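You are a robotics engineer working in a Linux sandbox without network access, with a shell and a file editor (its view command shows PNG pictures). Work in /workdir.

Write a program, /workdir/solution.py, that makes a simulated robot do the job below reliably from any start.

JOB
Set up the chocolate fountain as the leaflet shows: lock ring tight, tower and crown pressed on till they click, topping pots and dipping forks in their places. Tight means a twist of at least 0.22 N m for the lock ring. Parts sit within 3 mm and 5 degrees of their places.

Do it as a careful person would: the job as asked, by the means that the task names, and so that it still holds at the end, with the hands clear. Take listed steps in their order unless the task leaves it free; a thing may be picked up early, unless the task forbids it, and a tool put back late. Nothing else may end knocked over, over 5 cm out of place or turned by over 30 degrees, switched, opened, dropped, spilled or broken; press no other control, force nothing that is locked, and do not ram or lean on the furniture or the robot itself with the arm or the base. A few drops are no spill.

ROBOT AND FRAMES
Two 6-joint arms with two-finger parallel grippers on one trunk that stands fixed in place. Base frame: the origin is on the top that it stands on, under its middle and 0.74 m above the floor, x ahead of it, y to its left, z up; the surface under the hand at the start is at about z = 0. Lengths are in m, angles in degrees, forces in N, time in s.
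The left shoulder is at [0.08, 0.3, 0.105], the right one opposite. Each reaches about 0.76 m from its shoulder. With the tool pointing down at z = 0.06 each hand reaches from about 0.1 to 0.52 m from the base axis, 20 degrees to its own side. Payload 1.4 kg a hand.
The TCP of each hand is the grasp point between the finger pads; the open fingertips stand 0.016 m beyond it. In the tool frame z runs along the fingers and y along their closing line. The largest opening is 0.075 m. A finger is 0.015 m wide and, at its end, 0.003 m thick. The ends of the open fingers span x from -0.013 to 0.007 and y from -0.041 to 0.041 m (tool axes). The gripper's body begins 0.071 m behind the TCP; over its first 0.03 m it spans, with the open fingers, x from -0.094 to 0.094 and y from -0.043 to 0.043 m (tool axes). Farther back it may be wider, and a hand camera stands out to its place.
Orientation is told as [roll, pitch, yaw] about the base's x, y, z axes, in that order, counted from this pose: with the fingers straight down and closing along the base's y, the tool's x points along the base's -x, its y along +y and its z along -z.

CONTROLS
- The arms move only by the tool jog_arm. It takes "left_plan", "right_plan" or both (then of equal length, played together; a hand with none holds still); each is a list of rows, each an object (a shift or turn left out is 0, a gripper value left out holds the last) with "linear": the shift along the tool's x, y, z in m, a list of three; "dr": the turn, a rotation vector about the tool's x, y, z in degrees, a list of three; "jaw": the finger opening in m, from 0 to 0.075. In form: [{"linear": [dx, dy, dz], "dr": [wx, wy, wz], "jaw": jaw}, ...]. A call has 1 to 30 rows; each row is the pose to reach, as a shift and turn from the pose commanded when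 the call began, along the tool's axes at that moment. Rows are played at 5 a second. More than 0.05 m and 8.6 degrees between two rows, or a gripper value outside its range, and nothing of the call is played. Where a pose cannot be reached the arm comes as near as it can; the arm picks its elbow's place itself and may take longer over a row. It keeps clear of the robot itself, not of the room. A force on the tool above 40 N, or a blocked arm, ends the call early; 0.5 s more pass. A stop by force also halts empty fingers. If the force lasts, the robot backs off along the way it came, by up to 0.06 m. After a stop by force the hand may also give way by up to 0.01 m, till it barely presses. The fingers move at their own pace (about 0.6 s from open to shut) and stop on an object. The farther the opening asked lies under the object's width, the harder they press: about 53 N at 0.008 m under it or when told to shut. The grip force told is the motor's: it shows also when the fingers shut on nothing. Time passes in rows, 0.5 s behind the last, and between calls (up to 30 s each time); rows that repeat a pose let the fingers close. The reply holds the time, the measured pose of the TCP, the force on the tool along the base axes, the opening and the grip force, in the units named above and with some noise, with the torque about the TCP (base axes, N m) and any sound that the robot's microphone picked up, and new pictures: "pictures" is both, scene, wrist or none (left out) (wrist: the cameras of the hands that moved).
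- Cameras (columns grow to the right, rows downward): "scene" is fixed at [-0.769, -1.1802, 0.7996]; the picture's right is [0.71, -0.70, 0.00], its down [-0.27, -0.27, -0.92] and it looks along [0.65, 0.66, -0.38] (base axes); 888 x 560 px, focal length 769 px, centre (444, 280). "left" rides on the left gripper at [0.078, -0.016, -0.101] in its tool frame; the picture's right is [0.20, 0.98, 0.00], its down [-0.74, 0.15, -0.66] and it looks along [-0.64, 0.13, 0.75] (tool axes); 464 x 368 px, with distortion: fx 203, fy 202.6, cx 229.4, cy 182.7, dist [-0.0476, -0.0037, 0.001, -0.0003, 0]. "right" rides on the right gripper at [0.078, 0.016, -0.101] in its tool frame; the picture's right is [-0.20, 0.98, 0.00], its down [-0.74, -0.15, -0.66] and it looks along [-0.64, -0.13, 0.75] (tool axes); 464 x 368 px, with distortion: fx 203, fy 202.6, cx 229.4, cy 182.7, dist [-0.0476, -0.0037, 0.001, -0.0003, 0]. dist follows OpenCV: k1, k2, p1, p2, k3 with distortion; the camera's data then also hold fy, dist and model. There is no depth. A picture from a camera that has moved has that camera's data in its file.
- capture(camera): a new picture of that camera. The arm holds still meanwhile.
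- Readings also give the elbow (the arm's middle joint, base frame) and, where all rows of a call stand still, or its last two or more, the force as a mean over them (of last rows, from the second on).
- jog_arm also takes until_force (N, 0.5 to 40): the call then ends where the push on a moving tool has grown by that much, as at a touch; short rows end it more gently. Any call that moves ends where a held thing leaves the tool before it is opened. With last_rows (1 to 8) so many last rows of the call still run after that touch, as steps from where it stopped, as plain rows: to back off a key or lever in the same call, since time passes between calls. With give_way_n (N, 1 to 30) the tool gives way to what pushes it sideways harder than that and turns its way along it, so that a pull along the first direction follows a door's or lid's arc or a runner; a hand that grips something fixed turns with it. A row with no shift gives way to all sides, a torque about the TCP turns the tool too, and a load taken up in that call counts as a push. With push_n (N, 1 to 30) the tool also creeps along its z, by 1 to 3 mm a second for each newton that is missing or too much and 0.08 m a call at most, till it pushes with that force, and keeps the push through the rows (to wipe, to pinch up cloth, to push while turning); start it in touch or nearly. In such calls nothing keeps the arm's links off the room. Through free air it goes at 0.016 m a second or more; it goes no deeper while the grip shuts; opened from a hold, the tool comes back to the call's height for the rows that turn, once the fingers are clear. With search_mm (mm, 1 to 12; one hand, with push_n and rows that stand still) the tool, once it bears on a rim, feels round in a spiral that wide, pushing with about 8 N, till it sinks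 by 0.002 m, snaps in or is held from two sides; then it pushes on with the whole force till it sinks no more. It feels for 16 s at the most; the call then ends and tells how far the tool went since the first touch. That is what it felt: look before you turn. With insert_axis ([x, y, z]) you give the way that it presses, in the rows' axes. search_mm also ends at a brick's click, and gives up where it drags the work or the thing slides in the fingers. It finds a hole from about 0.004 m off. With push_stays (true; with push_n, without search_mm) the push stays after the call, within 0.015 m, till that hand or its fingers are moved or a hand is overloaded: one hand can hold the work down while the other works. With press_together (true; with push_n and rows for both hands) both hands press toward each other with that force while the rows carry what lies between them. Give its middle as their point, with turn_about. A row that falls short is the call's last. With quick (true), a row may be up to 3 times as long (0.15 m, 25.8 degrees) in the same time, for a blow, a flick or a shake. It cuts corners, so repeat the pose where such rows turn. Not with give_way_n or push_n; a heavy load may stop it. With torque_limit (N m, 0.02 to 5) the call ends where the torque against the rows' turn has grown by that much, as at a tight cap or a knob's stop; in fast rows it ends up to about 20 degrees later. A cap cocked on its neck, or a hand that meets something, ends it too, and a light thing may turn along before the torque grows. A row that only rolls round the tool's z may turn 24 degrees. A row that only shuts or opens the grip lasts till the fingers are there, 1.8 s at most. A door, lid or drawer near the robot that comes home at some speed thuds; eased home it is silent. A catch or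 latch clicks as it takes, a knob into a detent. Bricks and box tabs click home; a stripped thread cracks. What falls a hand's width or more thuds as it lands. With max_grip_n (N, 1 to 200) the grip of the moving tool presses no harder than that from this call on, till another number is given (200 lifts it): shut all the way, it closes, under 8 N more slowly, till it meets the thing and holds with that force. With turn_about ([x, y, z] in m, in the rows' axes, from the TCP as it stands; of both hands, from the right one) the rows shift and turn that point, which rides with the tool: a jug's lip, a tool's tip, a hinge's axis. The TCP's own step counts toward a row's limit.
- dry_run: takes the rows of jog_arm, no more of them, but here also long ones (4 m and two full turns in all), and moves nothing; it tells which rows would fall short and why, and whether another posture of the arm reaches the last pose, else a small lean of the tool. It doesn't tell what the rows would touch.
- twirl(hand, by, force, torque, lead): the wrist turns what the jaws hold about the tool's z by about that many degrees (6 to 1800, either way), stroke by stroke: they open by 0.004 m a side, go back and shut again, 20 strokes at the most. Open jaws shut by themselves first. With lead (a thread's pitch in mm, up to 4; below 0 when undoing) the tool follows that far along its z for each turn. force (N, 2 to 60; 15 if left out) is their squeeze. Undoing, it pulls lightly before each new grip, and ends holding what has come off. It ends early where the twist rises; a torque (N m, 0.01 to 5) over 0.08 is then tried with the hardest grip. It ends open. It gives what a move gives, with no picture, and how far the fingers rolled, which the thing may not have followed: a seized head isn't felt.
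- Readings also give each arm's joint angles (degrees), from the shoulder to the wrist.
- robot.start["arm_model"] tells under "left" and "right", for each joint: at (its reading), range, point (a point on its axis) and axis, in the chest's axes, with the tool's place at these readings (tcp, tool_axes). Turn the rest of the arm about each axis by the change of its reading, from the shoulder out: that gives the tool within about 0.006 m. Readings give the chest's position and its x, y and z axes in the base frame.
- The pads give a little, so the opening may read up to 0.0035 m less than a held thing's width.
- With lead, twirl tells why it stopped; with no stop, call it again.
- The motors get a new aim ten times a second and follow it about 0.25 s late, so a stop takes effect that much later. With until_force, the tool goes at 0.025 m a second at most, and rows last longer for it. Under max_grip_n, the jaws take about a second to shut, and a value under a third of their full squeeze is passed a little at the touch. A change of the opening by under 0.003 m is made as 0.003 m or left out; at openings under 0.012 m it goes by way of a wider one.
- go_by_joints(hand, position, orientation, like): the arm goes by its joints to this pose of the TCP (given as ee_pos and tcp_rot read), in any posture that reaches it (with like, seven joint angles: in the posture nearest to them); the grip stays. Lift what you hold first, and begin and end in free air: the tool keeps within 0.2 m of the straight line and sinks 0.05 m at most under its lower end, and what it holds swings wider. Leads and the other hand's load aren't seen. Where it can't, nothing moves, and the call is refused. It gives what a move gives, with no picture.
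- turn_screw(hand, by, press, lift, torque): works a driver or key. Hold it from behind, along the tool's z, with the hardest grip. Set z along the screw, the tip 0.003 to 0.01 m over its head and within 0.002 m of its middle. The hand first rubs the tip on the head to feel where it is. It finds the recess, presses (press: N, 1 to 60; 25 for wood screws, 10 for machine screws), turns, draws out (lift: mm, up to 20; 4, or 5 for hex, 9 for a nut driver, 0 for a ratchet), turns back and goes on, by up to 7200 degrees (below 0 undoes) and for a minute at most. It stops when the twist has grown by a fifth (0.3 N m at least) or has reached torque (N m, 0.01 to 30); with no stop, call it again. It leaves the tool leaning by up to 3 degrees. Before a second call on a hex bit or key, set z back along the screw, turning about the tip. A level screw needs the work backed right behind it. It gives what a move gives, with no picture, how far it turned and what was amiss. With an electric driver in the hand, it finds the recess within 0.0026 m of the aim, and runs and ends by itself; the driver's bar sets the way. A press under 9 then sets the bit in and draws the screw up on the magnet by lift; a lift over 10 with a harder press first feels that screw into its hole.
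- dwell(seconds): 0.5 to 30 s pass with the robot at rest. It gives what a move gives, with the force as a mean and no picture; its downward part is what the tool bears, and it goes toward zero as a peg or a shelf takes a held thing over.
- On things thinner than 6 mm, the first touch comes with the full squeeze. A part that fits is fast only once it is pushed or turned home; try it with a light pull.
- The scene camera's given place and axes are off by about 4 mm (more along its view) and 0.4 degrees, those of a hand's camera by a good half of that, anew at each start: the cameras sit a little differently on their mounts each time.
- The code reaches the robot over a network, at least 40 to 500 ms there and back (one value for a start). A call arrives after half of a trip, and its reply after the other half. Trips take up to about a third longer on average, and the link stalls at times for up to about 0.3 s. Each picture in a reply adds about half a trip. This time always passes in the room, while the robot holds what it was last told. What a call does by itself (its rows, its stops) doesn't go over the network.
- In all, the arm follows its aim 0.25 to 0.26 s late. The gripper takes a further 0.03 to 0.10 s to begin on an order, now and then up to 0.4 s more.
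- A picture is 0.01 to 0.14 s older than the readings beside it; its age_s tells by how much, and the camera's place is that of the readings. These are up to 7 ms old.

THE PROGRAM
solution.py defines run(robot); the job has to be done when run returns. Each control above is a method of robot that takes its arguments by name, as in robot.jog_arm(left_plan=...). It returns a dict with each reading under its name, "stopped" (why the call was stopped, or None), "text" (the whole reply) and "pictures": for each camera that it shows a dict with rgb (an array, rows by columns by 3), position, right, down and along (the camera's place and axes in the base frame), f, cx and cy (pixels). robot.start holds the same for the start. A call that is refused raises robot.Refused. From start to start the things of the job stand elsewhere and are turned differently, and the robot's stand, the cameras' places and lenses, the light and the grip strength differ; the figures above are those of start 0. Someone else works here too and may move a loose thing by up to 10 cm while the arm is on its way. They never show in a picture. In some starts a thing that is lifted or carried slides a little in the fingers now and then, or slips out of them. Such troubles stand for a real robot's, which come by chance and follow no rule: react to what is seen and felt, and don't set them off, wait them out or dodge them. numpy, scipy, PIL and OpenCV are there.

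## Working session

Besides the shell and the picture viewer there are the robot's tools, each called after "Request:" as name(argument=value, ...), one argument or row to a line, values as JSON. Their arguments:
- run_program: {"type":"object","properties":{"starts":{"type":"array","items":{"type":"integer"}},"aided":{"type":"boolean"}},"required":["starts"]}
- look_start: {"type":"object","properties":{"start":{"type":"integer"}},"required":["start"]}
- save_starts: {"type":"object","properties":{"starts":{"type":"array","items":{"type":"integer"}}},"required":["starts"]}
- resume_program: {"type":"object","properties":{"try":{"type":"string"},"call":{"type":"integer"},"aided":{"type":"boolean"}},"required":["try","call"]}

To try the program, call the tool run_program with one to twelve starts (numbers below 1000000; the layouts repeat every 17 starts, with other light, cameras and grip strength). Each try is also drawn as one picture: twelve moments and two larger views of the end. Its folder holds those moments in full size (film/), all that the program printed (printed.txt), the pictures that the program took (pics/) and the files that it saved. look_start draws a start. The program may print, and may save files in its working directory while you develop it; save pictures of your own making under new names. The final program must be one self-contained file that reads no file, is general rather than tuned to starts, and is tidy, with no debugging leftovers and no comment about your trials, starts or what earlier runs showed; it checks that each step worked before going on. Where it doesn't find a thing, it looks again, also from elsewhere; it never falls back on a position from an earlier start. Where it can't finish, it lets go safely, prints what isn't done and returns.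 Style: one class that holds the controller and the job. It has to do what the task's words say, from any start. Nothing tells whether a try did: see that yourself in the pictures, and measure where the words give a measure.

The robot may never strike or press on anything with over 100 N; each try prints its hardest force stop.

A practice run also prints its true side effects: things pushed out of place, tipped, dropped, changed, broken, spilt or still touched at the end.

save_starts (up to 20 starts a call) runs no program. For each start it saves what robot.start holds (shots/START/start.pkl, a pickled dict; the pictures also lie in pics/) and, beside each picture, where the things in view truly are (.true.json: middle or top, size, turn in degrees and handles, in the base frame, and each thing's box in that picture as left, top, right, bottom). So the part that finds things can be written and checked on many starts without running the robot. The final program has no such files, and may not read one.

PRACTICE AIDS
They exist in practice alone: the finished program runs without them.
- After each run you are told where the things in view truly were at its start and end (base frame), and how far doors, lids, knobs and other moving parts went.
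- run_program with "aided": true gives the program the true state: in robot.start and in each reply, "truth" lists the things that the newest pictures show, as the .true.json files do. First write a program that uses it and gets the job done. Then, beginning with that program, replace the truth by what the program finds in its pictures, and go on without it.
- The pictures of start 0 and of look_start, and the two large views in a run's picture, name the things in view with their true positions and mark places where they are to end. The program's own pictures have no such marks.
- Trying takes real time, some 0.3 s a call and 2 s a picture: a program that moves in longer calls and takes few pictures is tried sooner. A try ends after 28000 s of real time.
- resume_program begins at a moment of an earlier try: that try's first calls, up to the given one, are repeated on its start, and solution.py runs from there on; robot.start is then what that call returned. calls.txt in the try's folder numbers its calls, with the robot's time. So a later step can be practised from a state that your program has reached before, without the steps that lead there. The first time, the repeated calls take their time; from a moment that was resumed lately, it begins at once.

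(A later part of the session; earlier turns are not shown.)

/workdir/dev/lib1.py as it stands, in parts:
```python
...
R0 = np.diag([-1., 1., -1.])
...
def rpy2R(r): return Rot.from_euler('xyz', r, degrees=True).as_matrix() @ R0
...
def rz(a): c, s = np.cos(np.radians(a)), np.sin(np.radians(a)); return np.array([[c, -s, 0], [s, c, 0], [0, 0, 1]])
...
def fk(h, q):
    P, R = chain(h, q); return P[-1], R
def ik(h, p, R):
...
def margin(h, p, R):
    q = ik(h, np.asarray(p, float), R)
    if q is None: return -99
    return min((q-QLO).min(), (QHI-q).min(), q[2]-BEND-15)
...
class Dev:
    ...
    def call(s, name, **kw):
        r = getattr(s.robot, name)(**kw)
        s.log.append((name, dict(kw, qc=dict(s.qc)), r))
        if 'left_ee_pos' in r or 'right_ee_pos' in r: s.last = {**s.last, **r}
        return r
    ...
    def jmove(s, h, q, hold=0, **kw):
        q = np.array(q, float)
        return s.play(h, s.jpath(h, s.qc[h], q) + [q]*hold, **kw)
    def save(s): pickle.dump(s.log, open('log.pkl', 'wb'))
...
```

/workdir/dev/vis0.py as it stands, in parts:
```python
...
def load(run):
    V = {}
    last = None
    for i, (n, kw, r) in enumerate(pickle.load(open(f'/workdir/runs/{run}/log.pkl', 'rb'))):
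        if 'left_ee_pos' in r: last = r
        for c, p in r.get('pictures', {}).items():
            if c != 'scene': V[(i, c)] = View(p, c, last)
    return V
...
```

```bash
cd /workdir; cat dev/vis0.py; cat dev/geo0.py; cat dev/t4.py; cat dev/sheet.py
```

```text
import cv2, pickle, sys, numpy as np
from lib1 import *
from scipy.optimize import least_squares
def load(run):
    V = {}
    last = None
    for i, (n, kw, r) in enumerate(pickle.load(open(f'/workdir/runs/{run}/log.pkl', 'rb'))):
        if 'left_ee_pos' in r: last = r
        for c, p in r.get('pictures', {}).items():
            if c != 'scene': V[(i, c)] = View(p, c, last)
    return V
class View:
    def __init__(s, p, hand, r):
        s.hand = hand; s.rgb = p['rgb']; s.pic = p; s.read = r
        s.R0 = Rot.from_matrix(np.column_stack([p['right'], p['down'], p['along']])).as_matrix(); s.p0 = np.array(p['position'])
        s.R, s.p = s.R0.copy(), s.p0.copy()
        s.img = cv2.GaussianBlur(s.rgb.astype(np.float32), (0, 0), 0.7)
    def proj(s, X, R=None, p=None):
        if R is None: R, p = s.R, s.p
        c = (X-p) @ R; z = np.maximum(c[..., 2], 1e-3); x, y = c[..., 0]/z, c[..., 1]/z
        k1, k2, p1, p2, _ = s.pic['dist']; r2 = np.minimum(x*x+y*y, 3.5); d = 1+k1*r2+k2*r2*r2
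        return np.stack([s.pic['f']*(x*d+2*p1*x*y+p2*(r2+2*x*x))+s.pic['cx'], s.pic['fy']*(y*d+p1*(r2+2*y*y)+2*p2*x*y)+s.pic['cy']], -1)
    def ray(s, uv):
        K = np.array([[s.pic['f'], 0, s.pic['cx']], [0, s.pic['fy'], s.pic['cy']], [0, 0, 1]])
        xy = cv2.undistortPointsIter(np.array(uv, float).reshape(-1, 1, 2), K, np.array(s.pic['dist']), None, None, (3, 30, 1e-9)).reshape(-1, 2)
        return np.c_[xy, np.ones(len(xy))] @ s.R.T
def zoom(v, c, half, k=6, pts=(), grid=True):
    c = np.array(c, float); M = np.array([[k, 0, -k*(c[0]-half)], [0, k, -k*(c[1]-half)]], float)
    im = cv2.warpAffine(v.rgb, M, (int(2*half*k),)*2, flags=cv2.INTER_CUBIC)
    if grid:
        st = 10 if half < 60 else 20
        for u in range(int(c[0]-half)//st*st, int(c[0]+half)+st, st):
            x = int(M[0,0]*u+M[0,2]); cv2.line(im, (x, 0), (x, 8), (0,255,255)); cv2.putText(im, str(u), (x+2, 18), 0, .35, (0,255,255))
        for u in range(int(c[1]-half)//st*st, int(c[1]+half)+st, st):
            y = int(M[1,1]*u+M[1,2]); cv2.line(im, (0, y), (8, y), (0,255,255)); cv2.putText(im, str(u), (10, y+4), 0, .35, (0,255,255))
    for P, col in pts:
        for u in P:
            x, y = M @ [*u, 1]
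            if abs(x) < 1e4 and abs(y) < 1e4: cv2.circle(im, (int(x*16), int(y*16)), 14, col, -1, cv2.LINE_AA, 4)
    return im
def save(ims, cols=3, out='/workdir/v/a.png'):
    h = max(i.shape[0] for i in ims); w = max(i.shape[1] for i in ims)
    W = np.zeros((h*((len(ims)+cols-1)//cols), w*cols, 3), np.uint8)
    for k, i in enumerate(ims): W[k//cols*h:k//cols*h+i.shape[0], k%cols*w:k%cols*w+i.shape[1]] = i
    cv2.imwrite(out, W[..., ::-1])
def circ(r, z, c=(0, 0), n=40):
    a = np.linspace(0, 2*np.pi, n, endpoint=False); return np.c_[c[0]+r*np.cos(a), c[1]+r*np.sin(a), np.full(n, z)]
from vis0 import *
# a body: list of primitives in a local frame
class Lathe:
    def __init__(s, prof, rings, at=(0, 0), sil=True):
        s.prof = np.array(prof, float); s.rings = rings; s.at = np.array([at[0], at[1], 0.]); s.sil = sil
    def sample(s, C, px):
        C = C - s.at; out = []
        for i in s.rings:
            r, z = s.prof[i]; n = int(np.clip(2*np.pi*r/px/4, 12, 70))
            out += [(0, i, a) for a in np.linspace(0, 2*np.pi, n, endpoint=False)]
        if s.sil:
            for i in range(len(s.prof)-1):
                (r0, z0), (r1, z1) = s.prof[i:i+2]
                if z1-z0 < 1e-4: continue
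                n = int(np.hypot(r1-r0, z1-z0)/px/3)
                for t in (np.arange(n)+.5)/max(n, 1): out += [(1, i, t), (-1, i, t)]
        return np.array(out).reshape(-1, 3)
    def points(s, S, C):
        C = C - s.at; k, i, t = S[:, 0], S[:, 1].astype(int), S[:, 2]
        a0 = s.prof[i]; a1 = s.prof[np.minimum(i+1, len(s.prof)-1)]; d = a1-a0
        rz_ = np.where(k[:, None] == 0, a0, a0+d*t[:, None])
        slope = d[:, 0]/np.where(np.abs(d[:, 1]) < 1e-9, 1, d[:, 1])
        c = (rz_[:, 0]+slope*(C[2]-rz_[:, 1]))/np.hypot(C[0], C[1])
        ang = np.where(k == 0, t, np.arctan2(C[1], C[0])+k*np.arccos(np.clip(c, -1, 1)))
        ok = (k == 0) | (np.abs(c) < 0.98); co, si = np.cos(ang), np.sin(ang)
        X = np.c_[rz_[:, 0]*co, rz_[:, 0]*si, rz_[:, 1]]
        T = np.where(k[:, None] == 0, np.c_[-si, co, 0*co], np.c_[slope*co, slope*si, 1+0*co])
        return X+s.at, T, ok
    def hides(s, X, C):
        X = X-s.at; D = C-s.at-X; L = np.linalg.norm(D, axis=1); D = D/L[:, None]; hid = np.zeros(len(X), bool)
        for (r0, z0), (r1, z1) in zip(s.prof, s.prof[1:]):
            if abs(z1-z0) < 1e-6:
                t = (z0-X[:, 2])/np.where(abs(D[:, 2]) < 1e-9, 1e-9, D[:, 2]); r = np.hypot(*(X[:, :2]+t[:, None]*D[:, :2]).T)
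                hid |= (t > 5e-4) & (t < L) & (r > min(r0, r1)) & (r < max(r0, r1)); continue
            m = (r1-r0)/(z1-z0); e = r0+m*(X[:, 2]-z0)
            a = D[:, 0]**2+D[:, 1]**2-(m*D[:, 2])**2; b = X[:, 0]*D[:, 0]+X[:, 1]*D[:, 1]-e*m*D[:, 2]; c = X[:, 0]**2+X[:, 1]**2-e*e
            q = b*b-a*c; sq = np.sqrt(np.maximum(q, 0)); a = np.where(abs(a) < 1e-12, 1e-12, a)
            for t in ((-b+sq)/a, (-b-sq)/a):
                z = X[:, 2]+t*D[:, 2]; hid |= (q > 0) & (t > 1.5e-3) & (t < L) & (z > min(z0, z1)) & (z < max(z0, z1))
        return hid
class Box:
    def __init__(s, c, half, z0, z1, corner=0., vert=True):
        s.lo = np.array([c[0]-half[0], c[1]-half[1], z0]); s.hi = np.array([c[0]+half[0], c[1]+half[1], z1]); s.corner = corner; s.vert = vert
    def edges(s):
        (x0, y0, z0), (x1, y1, z1), c = s.lo, s.hi, s.corner
        E = [((x0+c, y, z1), (x1-c, y, z1)) for y in (y0, y1)] + [((x, y0+c, z1), (x, y1-c, z1)) for x in (x0, x1)]
        if s.vert: E += [((x, y, z0), (x, y, z1)) for x in (x0, x1) for y in (y0, y1)]+[((x0+c, y, z0), (x1-c, y, z0)) for y in (y0, y1)] + [((x, y0+c, z0), (x, y1-c, z0)) for x in (x0, x1)]
        return np.array(E)
    def sample(s, C, px):
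        out = []
        for i, (a, b) in enumerate(s.edges()):
            n = int(min(np.linalg.norm(b-a)/px/5, 40)); out += [(2, i, t) for t in (np.arange(n)+.5)/max(n, 1)]
        return np.array(out).reshape(-1, 3)
    def points(s, S, C):
        E = s.edges()[S[:, 1].astype(int)]; T = E[:, 1]-E[:, 0]
        return E[:, 0]+T*S[:, 2:], T/np.linalg.norm(T, axis=1)[:, None], np.ones(len(S), bool)
    def hides(s, X, C):
        D = C-X; D = np.where(abs(D) < 1e-9, 1e-9, D); a, b = (s.lo+3e-4-X)/D, (s.hi-3e-4-X)/D
        t0, t1 = np.minimum(a, b).max(1), np.maximum(a, b).min(1)
        return (t0 < t1) & (t1 > 0) & (t0 < 1)
def grip_mask(v):
    if not hasattr(v, 'mask'):
        P = np.array([(170,136),(176,140),(170,200),(152,280),(228,286),(234,260),(268,260),(280,160),(290,156),(352,240),(378,288),(345,330),(310,368),(120,368),(85,310),(58,232)])
        if v.hand == 'right': P = np.c_[459-P[:, 0], P[:, 1]]
        m = np.zeros(v.rgb.shape[:2], np.uint8); cv2.fillPoly(m, [P.astype(np.int32)], 1); v.mask = cv2.dilate(m, np.ones((9, 9))) > 0
    return v.mask
def match(v, prims, R, p, w, others=(), thr=2.5):
    """returns per-primitive samples with the matched edge point and normal; R,p = camera pose in the body frame"""
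    out = []; m = grip_mask(v)
    for pr in prims:
        px = np.linalg.norm(p-(pr.at if hasattr(pr, 'at') else pr.lo))/203
        S = pr.sample(p, px)
        if not len(S): out.append((S, S[:, :2], S[:, :2])); continue
        X, T, ok = pr.points(S, p)
        for o in list(prims)+list(others): ok &= ~o.hides(X, p)
        u = v.proj(X, R, p); t = v.proj(X+T*1e-4, R, p)-u; t /= np.linalg.norm(t, axis=1)[:, None]+1e-12; n = np.c_[-t[:, 1], t[:, 0]]
        ok &= (u[:, 0] > 3) & (u[:, 0] < 460) & (u[:, 1] > 3) & (u[:, 1] < 364) & (((X-p) @ R)[:, 2] > 0.03)
        ui = np.clip(u, 0, [463, 367]).astype(int); ok &= ~m[ui[:, 1], ui[:, 0]]
        S, u, n, t = S[ok], u[ok], n[ok], t[ok]
        if not len(S): out.append((S, u, n)); continue
        o = np.arange(-w-1, w+1.01, 0.5); prof = 0
        for k in (-1, 0, 1):
            G = (u[:, None]+o[None, :, None]*n[:, None]+k*t[:, None]).astype(np.float32)
            prof = prof+cv2.remap(v.img, G[..., 0], G[..., 1], cv2.INTER_LINEAR, borderMode=cv2.BORDER_REPLICATE)/3
        g = np.linalg.norm(prof[:, 2:]-prof[:, :-2], axis=2); o = o[1:-1]
        pk = (g[:, 1:-1] >= g[:, 2:]) & (g[:, 1:-1] > g[:, :-2])
        sc = np.where(pk, np.sqrt(g[:, 1:-1])*np.exp(-.5*(o[1:-1]/(w*.6))**2), 0); j = sc.argmax(1)+1; i = np.arange(len(j))
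        good = (sc.max(1) > 0) & (g[i, j] > thr)
        d = o[j]+0.25*(g[i, j-1]-g[i, j+1])/np.minimum(g[i, j-1]-2*g[i, j]+g[i, j+1], -1e-6)
        out.append((S[good], (u+n*d[:, None])[good], n[good]))
    return out
def resid(v, prims, M, R, p):
    r = [((v.proj(pr.points(S, p)[0], R, p)-u)*n).sum(1) for pr, (S, u, n) in zip(prims, M) if len(S)]
    return np.concatenate(r) if r else np.zeros(0)
def outline(v, prims, R, p):
    U = []
    for pr in prims:
        S = pr.sample(p, np.linalg.norm(p)/203*.7)
        if not len(S): continue
        X, T, ok = pr.points(S, p)
        for o in prims: ok &= ~o.hides(X, p)
        U.append(v.proj(X[ok], R, p))
    return np.vstack(U)
def campose(v, x, Rb, pb):
    """camera pose in the body frame; x = rotvec (deg), shift (mm) of the camera in the world"""
    R = Rot.from_rotvec(x[:3], degrees=True).as_matrix() @ v.R0; p = v.p0+x[3:6]/1000
    return Rb.T @ R, Rb.T @ (p-pb)
def shape_fit(views, X0, frames, make, par, fixed=(), ws=(4, 3, 2, 1.5), sig=(5, 15), psig=3.):
    names = [k for k in par if k not in fixed]; X = np.array(X0, float); par = dict(par); n = len(views); p00 = np.array([par[k] for k in names])
    for w in ws:
        prims = make(par); M = [match(v, prims, *campose(v, x, *f), w) for v, x, f in zip(views, X, frames)]
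        for it in range(3):
            prims = make(par); r0 = [resid(v, prims, m, *campose(v, x, *f)) for v, m, x, f in zip(views, M, X, frames)]
            off = np.cumsum([0]+[len(r) for r in r0]); J = np.zeros((off[-1], 6*n+len(names)))
            for k, (v, m, x, f) in enumerate(zip(views, M, X, frames)):
                for j in range(6): J[off[k]:off[k+1], 6*k+j] = (resid(v, prims, m, *campose(v, x+np.eye(6)[j]*.01, *f))-r0[k])/.01
            for j, nm in enumerate(names):
                pr2 = make({**par, nm: par[nm]+.01})
                J[:, 6*n+j] = (np.concatenate([resid(v, pr2, m, *campose(v, x, *f)) for v, m, x, f in zip(views, M, X, frames)])-np.concatenate(r0))/.01
            r = np.concatenate(r0); W = 1/(1+(r/(w*.3))**2)/.5**2
            pw = np.r_[np.tile([1/sig[0]**2]*3+[1/sig[1]**2]*3, n), np.full(len(names), 1/psig**2)]
            cur = np.r_[(X-(X0 if sig[0] < 1 else 0)).ravel(), np.array([par[k] for k in names])-p00]
            H = J.T @ (J*W[:, None])+np.diag(pw); d = -np.linalg.solve(H, J.T @ (W*r)+pw*cur)
            X += d[:6*n].reshape(n, 6)
            for j, nm in enumerate(names): par[nm] += d[6*n+j]
    sd = np.sqrt(np.diag(np.linalg.inv(H)))[6*n:]
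    print('mad', np.median(abs(r)).round(2), len(r), ' '.join(f'{k}={par[k]:.2f}({s:.2f})' for k, s in zip(names, sd)))
    return X, par
def mm(L): return np.array(L, float)/1000
def make_base(P):
    g = type('g', (), P)
    out = [Lathe(mm([(g.hr0, g.tz), (g.hr1, g.hz1), (g.hr2, g.hz), (g.sr, g.hz), (g.sr, g.sz), (g.pr, g.sz), (g.pr, g.pz), (.8, 111), (0, 111)]), [0, 1, 2, 3, 4])]
    for y in (-g.sy, g.sy): out.append(Lathe(mm([(g.so, g.tz), (g.so, g.sh), (g.si, g.sh), (g.si, g.sb), (0, g.sb)]), [0, 1, 2, 3], mm((g.sx, y))))
    for y in (-g.fy, 0, g.fy): out.append(Lathe(mm([(g.fo, g.bz+.4), (g.fi, g.bz+.4)]), [0, 1], mm((g.fx, y)), False))
    out.append(Box(mm((g.fx, 0)), mm((g.bw, g.bl)), g.tz/1000, g.bz/1000))
    out.append(Box((0, 0), mm((160, 72)), .008, g.tz/1000, .02, False))
    return out
def edge_maps(v):
    if not hasattr(v, 'E'):
        gx = cv2.Sobel(v.img, -1, 1, 0)/8; gy = cv2.Sobel(v.img, -1, 0, 1)/8; E = []
        for a in np.arange(8)*np.pi/8:
            g = np.linalg.norm(gx*np.cos(a)+gy*np.sin(a), axis=2); o = np.linalg.norm(-gx*np.sin(a)+gy*np.cos(a), axis=2)
            e = np.maximum(g-1.5*o-1, 0); e = e/(e+4); e[grip_mask(v)] = 0.1
            E.append(np.pad(cv2.GaussianBlur(cv2.dilate(e, np.ones((3, 3))), (0, 0), 1.), 64, constant_values=.1))
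        v.E = np.array(E, np.float32)
    return v.E
def visible(v, prims, R, p):
    U, N = [], []
    for pr in prims:
        S = pr.sample(p, np.linalg.norm(p)/203)
        if not len(S): continue
        X, T, ok = pr.points(S, p)
        for o in prims: ok &= ~o.hides(X, p)
        u = v.proj(X, R, p); t = v.proj(X+T*1e-4, R, p)-u
        ok &= (u[:, 0] > -20) & (u[:, 0] < 484) & (u[:, 1] > -20) & (u[:, 1] < 388)
        U.append(u[ok]); N.append(np.arctan2(t[ok, 0], -t[ok, 1]))
    return np.vstack(U), np.concatenate(N)
def coarse(v, prims, x, F, w=24):
    best = None; E = edge_maps(v)
    for roll in (-3, 0, 3):
      for dz in (-6, 0, 6):
        y = x.copy(); y[:3] += v.R0[:, 2]*roll; y[3:] += v.R0[:, 2]*dz
        u, a = visible(v, prims, *campose(v, y, *F)); b = np.round(a/np.pi*8).astype(int) % 8; u = np.round(u).astype(int)+64
        S = sum(E[k, j-w:j+w+1, i-w:i+w+1] for (i, j), k in zip(u, b))/len(u)
        j, i = np.unravel_index(S.argmax(), S.shape)
        if best is None or S.max() > best[0]:
            y[:3] += np.degrees(v.R0 @ [(j-w)/225, -(i-w)/215, 0]); best = S.max(), y
    return best[1]
def pose_fit(v, prims, x, F, ws=(6, 4, 3, 2, 1.5, 1.5)):
    x = x.copy()
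    for w in ws:
        M = match(v, prims, *campose(v, x, *F), w)
        for it in range(2):
            r = resid(v, prims, M, *campose(v, x, *F)); J = np.array([(resid(v, prims, M, *campose(v, x+e*.01, *F))-r)/.01 for e in np.eye(6)]).T
            W = 4/(1+(r/(w*.3))**2); pw = 1/np.array([5, 5, 5, 15, 15, 15.])**2; H = J.T @ (J*W[:, None])+np.diag(pw)
            x -= np.linalg.solve(H, J.T @ (W*r)+pw*x)
    return x, (abs(r) < .6).sum()/len(visible(v, prims, *campose(v, x, *F))[0])
from geo0 import *
D=pickle.load(open('err.pkl','rb'))
def rv(x): return Rot.from_rotvec(x,degrees=True).as_matrix()
def axes(h,q):
    s=SIDE[h]; R=rz(-s*q[0]); A=[np.array([0,0,-s])]+[R[:,1]]*3
    R=R@ry(q[1]+q[2]+q[3]); A.append(-s*R[:,0]); R=R@rx(-s*(q[4]-90)); A.append(-s*R[:,2]); return A
def grav(h,q):
    P,R=chain(h,q); A=axes(h,q)
    com=[((P[0]+P[1])/2,1.4,1),((P[1]+P[2])/2,1.0,2),(P[3]-0*P[2],.45,3),(P[3]+R@[0,0,.04],.4,4),(P[3]+R@[.01,0,.09],.5,5)]
    O=[P[0],P[0],P[1],P[2],P[3],P[3]]
    return np.array([sum(np.cross(c-O[j],[0,0,-9.81*m])@A[j] for c,m,k in com if k>=j) for j in range(6)])
if __name__=='__main__':
  for (run,h),d in D.items():
    G=[grav(h,q) for q,*_ in d]
    def f(z,pr=True):
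        r=[]
        for (q,pn,Rn,pt,Rt),g in zip(d,G):
            p,R=fk(h,q+z[:6]+np.r_[0,z[18:22],0]*g); p=p+R@z[9:12]/1000; R=R@rv(z[6:9]); p=rv(z[12:15])@(p-[.06,.3*SIDE[h],0])+[.06,.3*SIDE[h],0]+z[15:18]/1000; R=rv(z[12:15])@R
            r.append(np.r_[(p-pt)*1000,Rot.from_matrix(R@Rt.T).as_rotvec(degrees=True)*3])
        return np.r_[np.ravel(r)/.4,z/np.r_[[3]*6,[1]*3,[3]*3,[.5]*3,[3]*3,[1]*4]] if pr else np.array(r)
    s=least_squares(f,np.zeros(22),loss='soft_l1',f_scale=2); r=f(s.x,False)
    print(run,h,'mad mm',np.median(abs(r[:,:3]),0)*1.48,'deg',np.median(abs(r[:,3:]),0)/3*1.48,'\n  q',s.x[:6],'tool',s.x[6:12],'world',s.x[12:18],'flex',s.x[18:])
    if run=='007_start8' and h=='left':
        for (q,*_),g,e in zip(d,G,r): print(q.round(0),g[1:5],e[:3].round(1),(e[3:]/3).round(2))
import sys
from PIL import Image, ImageDraw
def sheet(paths, out, cols=2, scale=1.0, rot=False, crop=None):
    ims=[]
    for p in paths:
        im=Image.open(p).convert('RGB')
        if crop: im=im.crop(crop)
        if rot and 'scene' not in p: im=im.rotate(180)
        im=im.resize((int(im.width*scale),int(im.height*scale)),Image.LANCZOS)
        ImageDraw.Draw(im).text((3,3),'/'.join(p.split('/')[-3::2]),fill=(0,255,255))
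        ims.append(im)
    w=max(i.width for i in ims); h=max(i.height for i in ims)
    W=Image.new('RGB',(w*cols,h*((len(ims)+cols-1)//cols)))
    for k,i in enumerate(ims): W.paste(i,((k%cols)*w,(k//cols)*h))
    W.save(out)
if __name__=='__main__':
    import argparse
    a=argparse.ArgumentParser(); a.add_argument('paths',nargs='+'); a.add_argument('-o',default='v/s.png'); a.add_argument('-c',type=int,default=2); a.add_argument('-s',type=float,default=1.0); a.add_argument('-r',action='store_true'); a.add_argument('--crop',type=int,nargs=4)
    a=a.parse_args(); sheet(a.paths,a.o,a.c,a.s,a.r,a.crop)
```

View /workdir/start0/pics/000_scene.png

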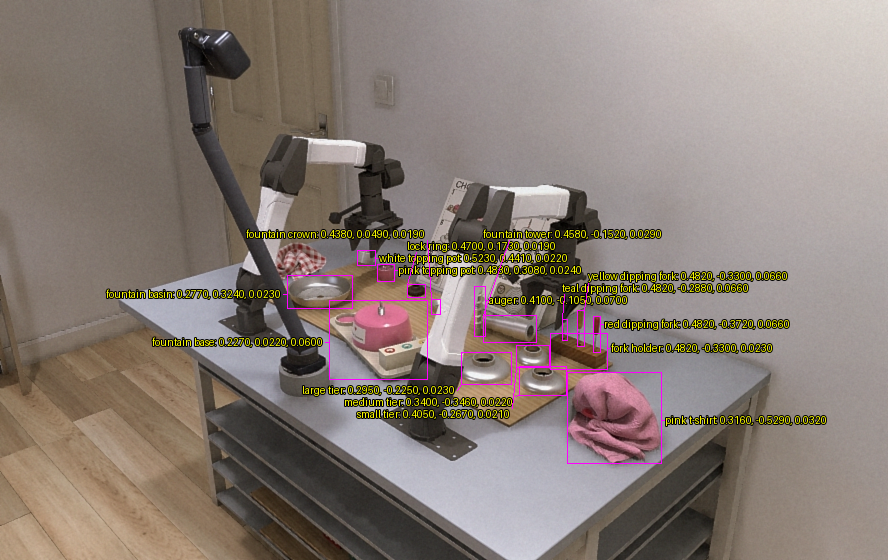

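```bash
cd /workdir; ls runs/008_start3/pics runs/006_start0/pics | head -100; cat solution.py | sed -n '/^def run/,$p'; python3 -c "
import json
for t in json.load(open('shots/0/pics/000_scene.true.json')): print(t)
" 2>&1 | head -40; ls shots/0 shots/0/pics
```

```text
runs/006_start0/pics:
000_left.json
000_left.png
000_right.json
000_right.png
000_scene.json
000_scene.png
005_left.json
005_left.png
008_left.json
008_left.png
010_left.json
010_left.png
013_left.json
013_left.png
016_left.json
016_left.png
018_left.json
018_left.png
021_left.json
021_left.png
023_left.json
023_left.png
025_left.json
025_left.png
028_left.json
028_left.png
031_left.json
031_left.png
033_left.json
033_left.png
037_right.json
037_right.png
040_right.json
040_right.png
042_right.json
042_right.png
045_right.json
045_right.png
047_right.json
047_right.png
050_right.json
050_right.png
052_right.json
052_right.png
055_right.json
055_right.png
058_right.json
058_right.png
061_right.json
061_right.png
063_right.json
063_right.png
066_right.json
066_right.png
069_right.json
069_right.png
071_right.json
071_right.png
074_right.json
074_right.png
076_right.json
076_right.png
078_right.json
078_right.png
081_right.json
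081_right.png
084_right.json
084_right.png
087_right.json
087_right.png

runs/008_start3/pics:
000_left.json
000_left.png
000_right.json
000_right.png
000_scene.json
000_scene.png
005_left.json
005_left.png
007_right.json
007_right.png
009_left.json
009_left.png
012_right.json
012_right.png
014_left.json
014_left.png
016_right.json
016_right.png
024_right.json
024_right.png
025_scene.json
025_scene.png
027_right.json
027_right.png
028_scene.json
028_scene.png
031_right.json
def run(robot):
    d = Dev(robot)
    for h in SIDE: d.jmove(h, [0, 0, 70, 60, 90, 0])
    for j in (0.075, 0.04, 0.0):
        for h in SIDE:
            d.play(h, [d.qc[h]]*5, jaw=j); d.call('capture', camera=h); print(len(d.log)-1, d.last[h+'_finger_gap'])
    for h in SIDE: d.play(h, [d.qc[h]]*5, jaw=.075)
    d.jmove('right', [60, -25, 100, 60, 90, 0])
    for roll in (0, 90, -90):
        d.jmove('left', [0, 0, 70, 70, 90, roll])
        if roll == 0: d.jmove('right', [75, -10, 85, 55, 90, 0])
        d.call('capture', camera='right'); d.call('capture', camera='scene')
    d.save()
time_s
things
shots/0:
pics
start.pkl

shots/0/pics:
000_left.json
000_left.png
000_left.true.json
000_right.json
000_right.png
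000_right.true.json
000_scene.json
000_scene.png
000_scene.true.json
```

```bash
cd /workdir; ls runs/008_start3/pics/*.png | tail -7; python3 dev/sheet.py runs/008_start3/pics/024_right.png runs/008_start3/pics/027_right.png runs/008_start3/pics/031_right.png runs/008_start3/pics/005_left.png -o v/s.png -c 2 -s 1.6; python3 dev/sheet.py runs/008_start3/pics/025_scene.png runs/008_start3/pics/028_scene.png -o v/s2.png -c 1 -s 1.3
```

```text
runs/008_start3/pics/016_right.png
runs/008_start3/pics/024_right.png
runs/008_start3/pics/025_scene.png
runs/008_start3/pics/027_right.png
runs/008_start3/pics/028_scene.png
runs/008_start3/pics/031_right.png
runs/008_start3/pics/032_scene.png
```

View /workdir/v/s.png

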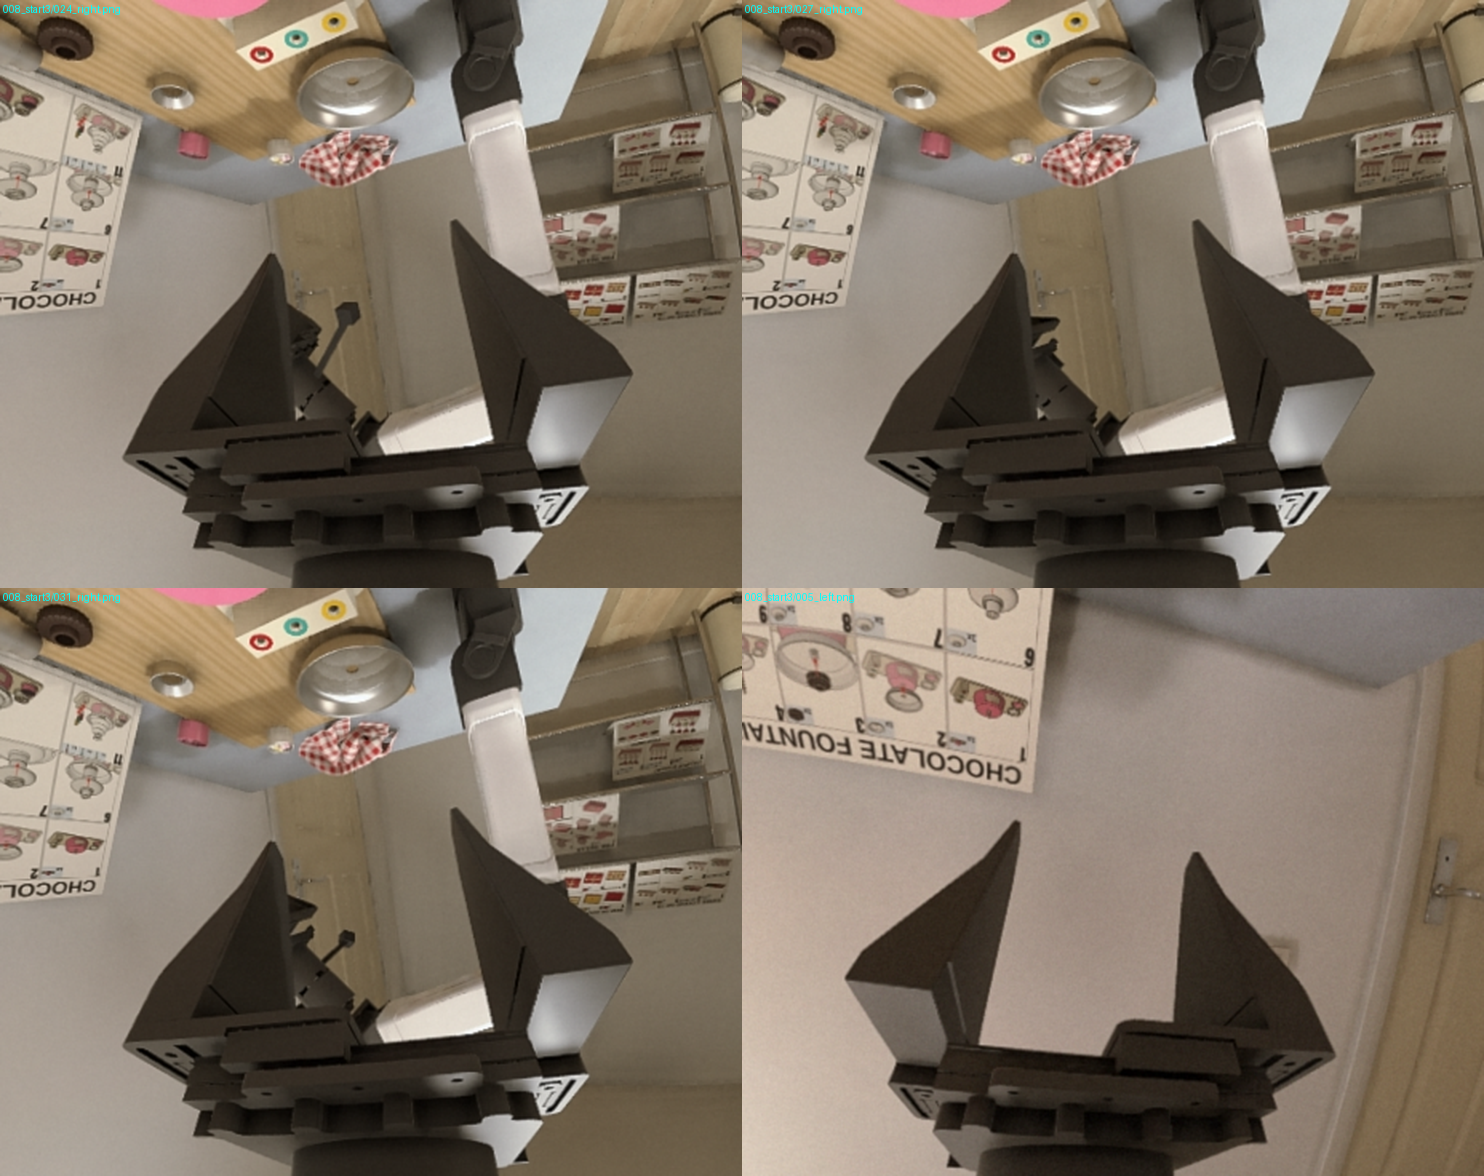

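View /workdir/v/s2.png

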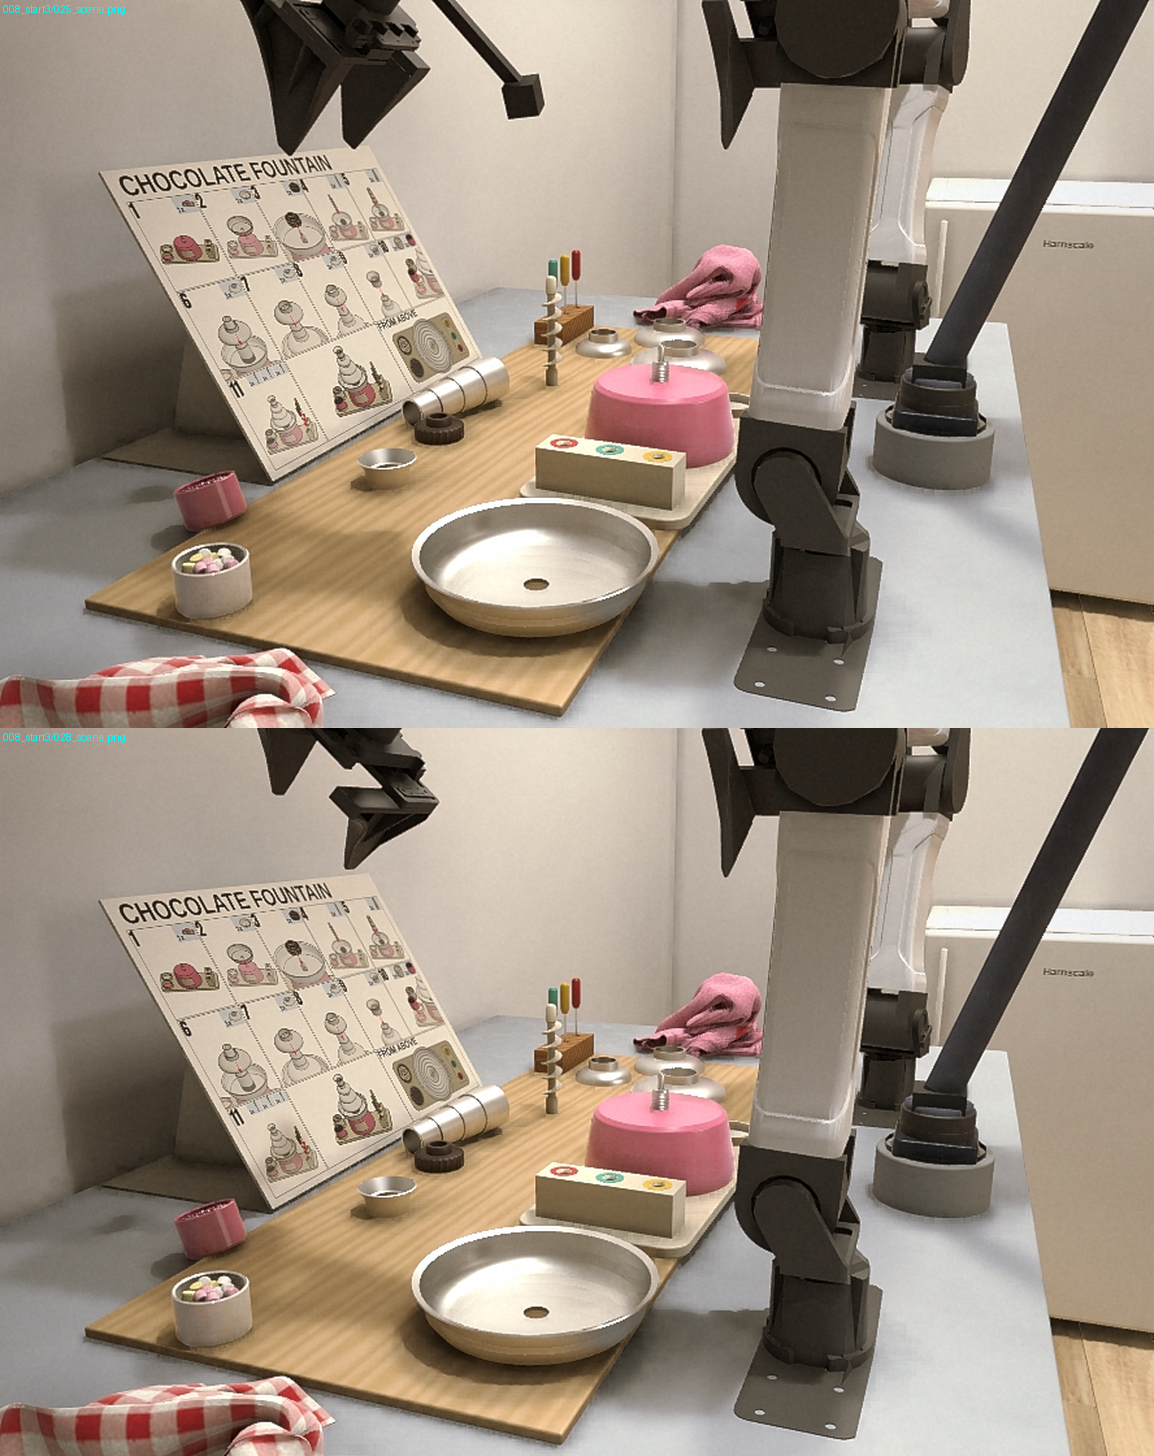

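```bash
cd /workdir; cat runs/008_start3/pics/000_scene.json; cat dev/lib1.py > solution.py; cat >> solution.py <<'EOF'
def run(robot):
    d = Dev(robot)
    d.jmove('right', [0, -10, 70, 70, 90, 0])
    for jaw in (0.075, 0.0):
        for yaw in (-100, -60, -25, 20, 65, 110):
            R = rz(yaw) @ R0
            q = ik('left', np.array([.36, .30, .075]) + 0*R[:, 0], R)
            if margin('left', np.array([.36, .30, .075]), R) < 1: print('skip', yaw); continue
            d.jmove('left', q, hold=3, jaw=jaw)
            d.call('capture', camera='scene')
    d.save()
EOF
```

```text
{"position": [-0.0077, 0.9066, 0.3375], "right": [-0.9351, -0.3543, 0.0], "down": [-0.0938, 0.2476, -0.9643], "along": [0.3417, -0.9018, -0.2647], "f": 769.3, "cx": 444.0, "cy": 280.0, "age_s": 0.097}
```

Request:
run_program(
  starts=[3],
)

```text
start 3: the program ran to its end; ended at 44 s after 26 calls; force stops 0; side effects: none; picture: runs/009_start3/film.png
truly, at the start (base frame, m): fountain base middle [0.235, 0.065, 0.06], turned 88.0 degrees; fountain basin middle [0.24, 0.342, 0.023], turned 86.0 degrees; auger middle [0.41, -0.105, 0.07], turned -90.0 degrees; large tier middle [0.295, -0.225, 0.023], turned -90.0 degrees; medium tier middle [0.34, -0.346, 0.022], turned -90.0 degrees; small tier middle [0.405, -0.267, 0.021], turned -90.0 degrees; pink topping pot middle [0.524, 0.323, 0.022], turned -146.0 degrees; white topping pot middle [0.43, 0.433, 0.024], turned 31.0 degrees; red dipping fork middle [0.482, -0.372, 0.066], turned -90.0 degrees; teal dipping fork middle [0.482, -0.288, 0.066], turned -90.0 degrees; yellow dipping fork middle [0.482, -0.33, 0.066], turned -90.0 degrees; lock ring middle [0.445, 0.097, 0.019], turned 105.0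 degrees; fountain tower middle [0.465, 0.026, 0.029], turned 73.0 degrees; fountain crown middle [0.433, 0.211, 0.019], turned 170.0 degrees; fork holder middle [0.482, -0.33, 0.023], turned 0.0 degrees; pink t-shirt middle [0.316, -0.529, 0.032], its own corners (two of the hem, then the upper outer ends) [[0.32, -0.608, 0.001], [0.312, -0.536, 0.001], [0.414, -0.48, 0.001], [0.239, -0.584, 0.001]], the middle of its top edge [0.338, -0.445, 0.005], 20% lying open
truly, at the end (base frame, m): fountain base middle [0.235, 0.065, 0.06], turned 88.0 degrees; fountain basin middle [0.24, 0.342, 0.023], turned 86.0 degrees; auger middle [0.41, -0.105, 0.07], turned -90.0 degrees; large tier middle [0.295, -0.225, 0.023], turned -90.0 degrees; medium tier middle [0.34, -0.346, 0.022], turned -90.0 degrees; small tier middle [0.405, -0.267, 0.021], turned -90.0 degrees; pink topping pot middle [0.524, 0.323, 0.022], turned -146.0 degrees; white topping pot middle [0.43, 0.433, 0.024], turned 31.0 degrees; red dipping fork middle [0.482, -0.372, 0.066], turned -90.0 degrees; teal dipping fork middle [0.482, -0.288, 0.066], turned -90.0 degrees; yellow dipping fork middle [0.482, -0.33, 0.066], turned -90.0 degrees; lock ring middle [0.445, 0.097, 0.019], turned 105.0 degrees; fountain tower middle [0.465, 0.026, 0.029], turned 73.0 degrees; fountain crown middle [0.433, 0.211, 0.019], turned 170.0 degrees; red checked napkin middle [0.343, 0.563, 0.02], its own corners [[0.238, 0.586, 0.001], [0.293, 0.512, 0.001], [0.304, 0.483, 0.001], [0.455, 0.633, 0.001]], 26% lying open; fountain board middle [0.345, 0.03, 0.012], turned -90.0 degrees
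```

```bash
cd /workdir; cat runs/009_start3/printed.txt; python3 dev/sheet.py $(ls runs/009_start3/pics/*scene.png | tail -n +2 | head -8) -o v/s.png -c 4 -s 1.1 --crop 130 0 520 480
```

```text
(no output)
```

View /workdir/v/s.png

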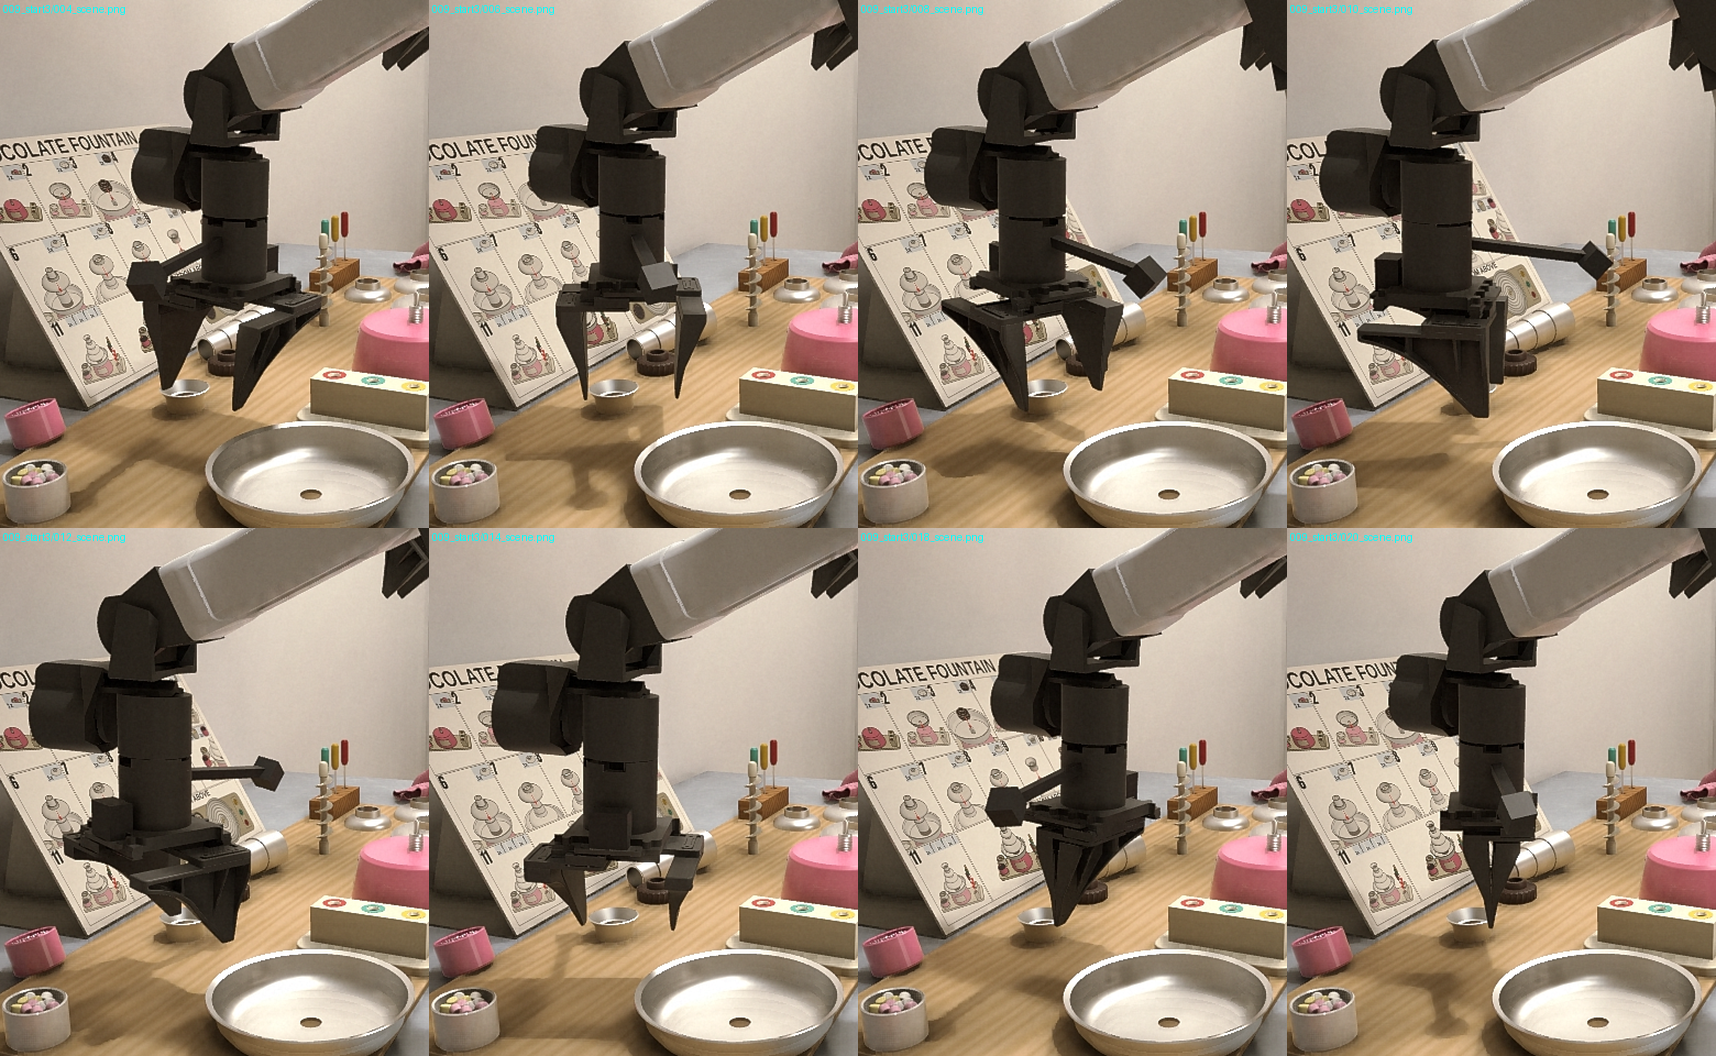

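```bash
cd /workdir/dev; cat > t6.py <<'EOF'
from vis0 import *
from scipy.optimize import minimize
from scipy.ndimage import distance_transform_edt as edt, map_coordinates as mc
L=pickle.load(open('/workdir/runs/009_start3/log.pkl','rb'))
V=[]
for i,(n,kw,r) in enumerate(L):
    if 'left_ee_pos' in r: last=r
    if n=='capture':
        p=r['pictures']['scene']; m=(p['rgb'].max(2)<85)&(np.ptp(p['rgb'].astype(int),axis=2)<22)
        m=cv2.morphologyEx(m.astype(np.uint8),cv2.MORPH_CLOSE,np.ones((3,3)))>0
        V.append((ik('left',np.array(last['left_ee_pos']),rpy2R(last['left_tcp_rot'])),p,edt(m)-edt(~m),last['left_finger_gap']))
def val(X,z,v):
    q,p,D,_=v; t,R=fk('left',q+np.r_[0,0,0,z[3:6]]); W=t+z[:3]/1000+X@R.T
    c=(W-p['position'])@np.array([p['right'],p['down'],p['along']]).T
    return mc(D,[c[:,1]/c[:,2]*p['f']+p['cy'],c[:,0]/c[:,2]*p['f']+p['cx']],order=1,mode='nearest')
def grid(s): return np.stack(np.meshgrid(np.arange(-.11,.11,s),np.arange(-.08,.08,s),np.arange(-.18,.03,s),indexing='ij'),-1)
G=grid(.005).reshape(-1,3)
op=[v for v in V if v[3]>.05]; cl=[v for v in V if v[3]<.05]
z=np.zeros(6)
for it in range(2):
    sel=[G[np.min([val(G,z,v) for v in S],0)>-10] for S in (op,cl)]
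    def f(z): return -sum((1/(1+np.exp(-np.min([val(g,z,v) for v in S],0)/1.5))*np.where(g[:,2]>-.07,3,1)).sum() for g,S in zip(sel,(op,cl)))+(z[:3]**2).sum()*.05
    z=minimize(f,z,method='Powell',options=dict(maxfev=400,xtol=.05)).x; print(z)
G=grid(.001); ims=[]
for S in (op,cl):
    g=G.reshape(-1,3); idx=np.arange(len(g))
    for v in S: idx=idx[val(g[idx],z,v)>-.5]
    O=np.zeros(len(g),bool); O[idx]=1; O=O.reshape(G.shape[:3])
    for ax,x0 in ((1,-110),(0,-80)):
        im=cv2.resize((np.minimum(O.sum(ax),40)*4+(O.any(ax))*80).T.astype(np.uint8),None,fx=3,fy=3,interpolation=0); im=cv2.cvtColor(im,cv2.COLOR_GRAY2RGB)
        for k in range(-100,101,20):
            cv2.line(im,((k-x0)*3,0),((k-x0)*3,700),(0,90,90)); cv2.putText(im,str(k),((k-x0)*3+2,10),0,.4,(0,255,255))
        for k in range(-160,21,20):
            cv2.line(im,(0,(k+180)*3),(700,(k+180)*3),(0,90,90)); cv2.putText(im,str(k),(0,(k+180)*3-2),0,.4,(0,255,255))
        ims.append(im)
save(ims,2)
EOF
time python3 t6.py
```

```text
[  71.41 -133.99  -27.36   -2.58    1.79    2.84]
[ 136.73 -258.9   -54.49   -5.23    2.89    8.47]
real	0m17.638s
user	0m18.888s
sys	0m1.660s
```

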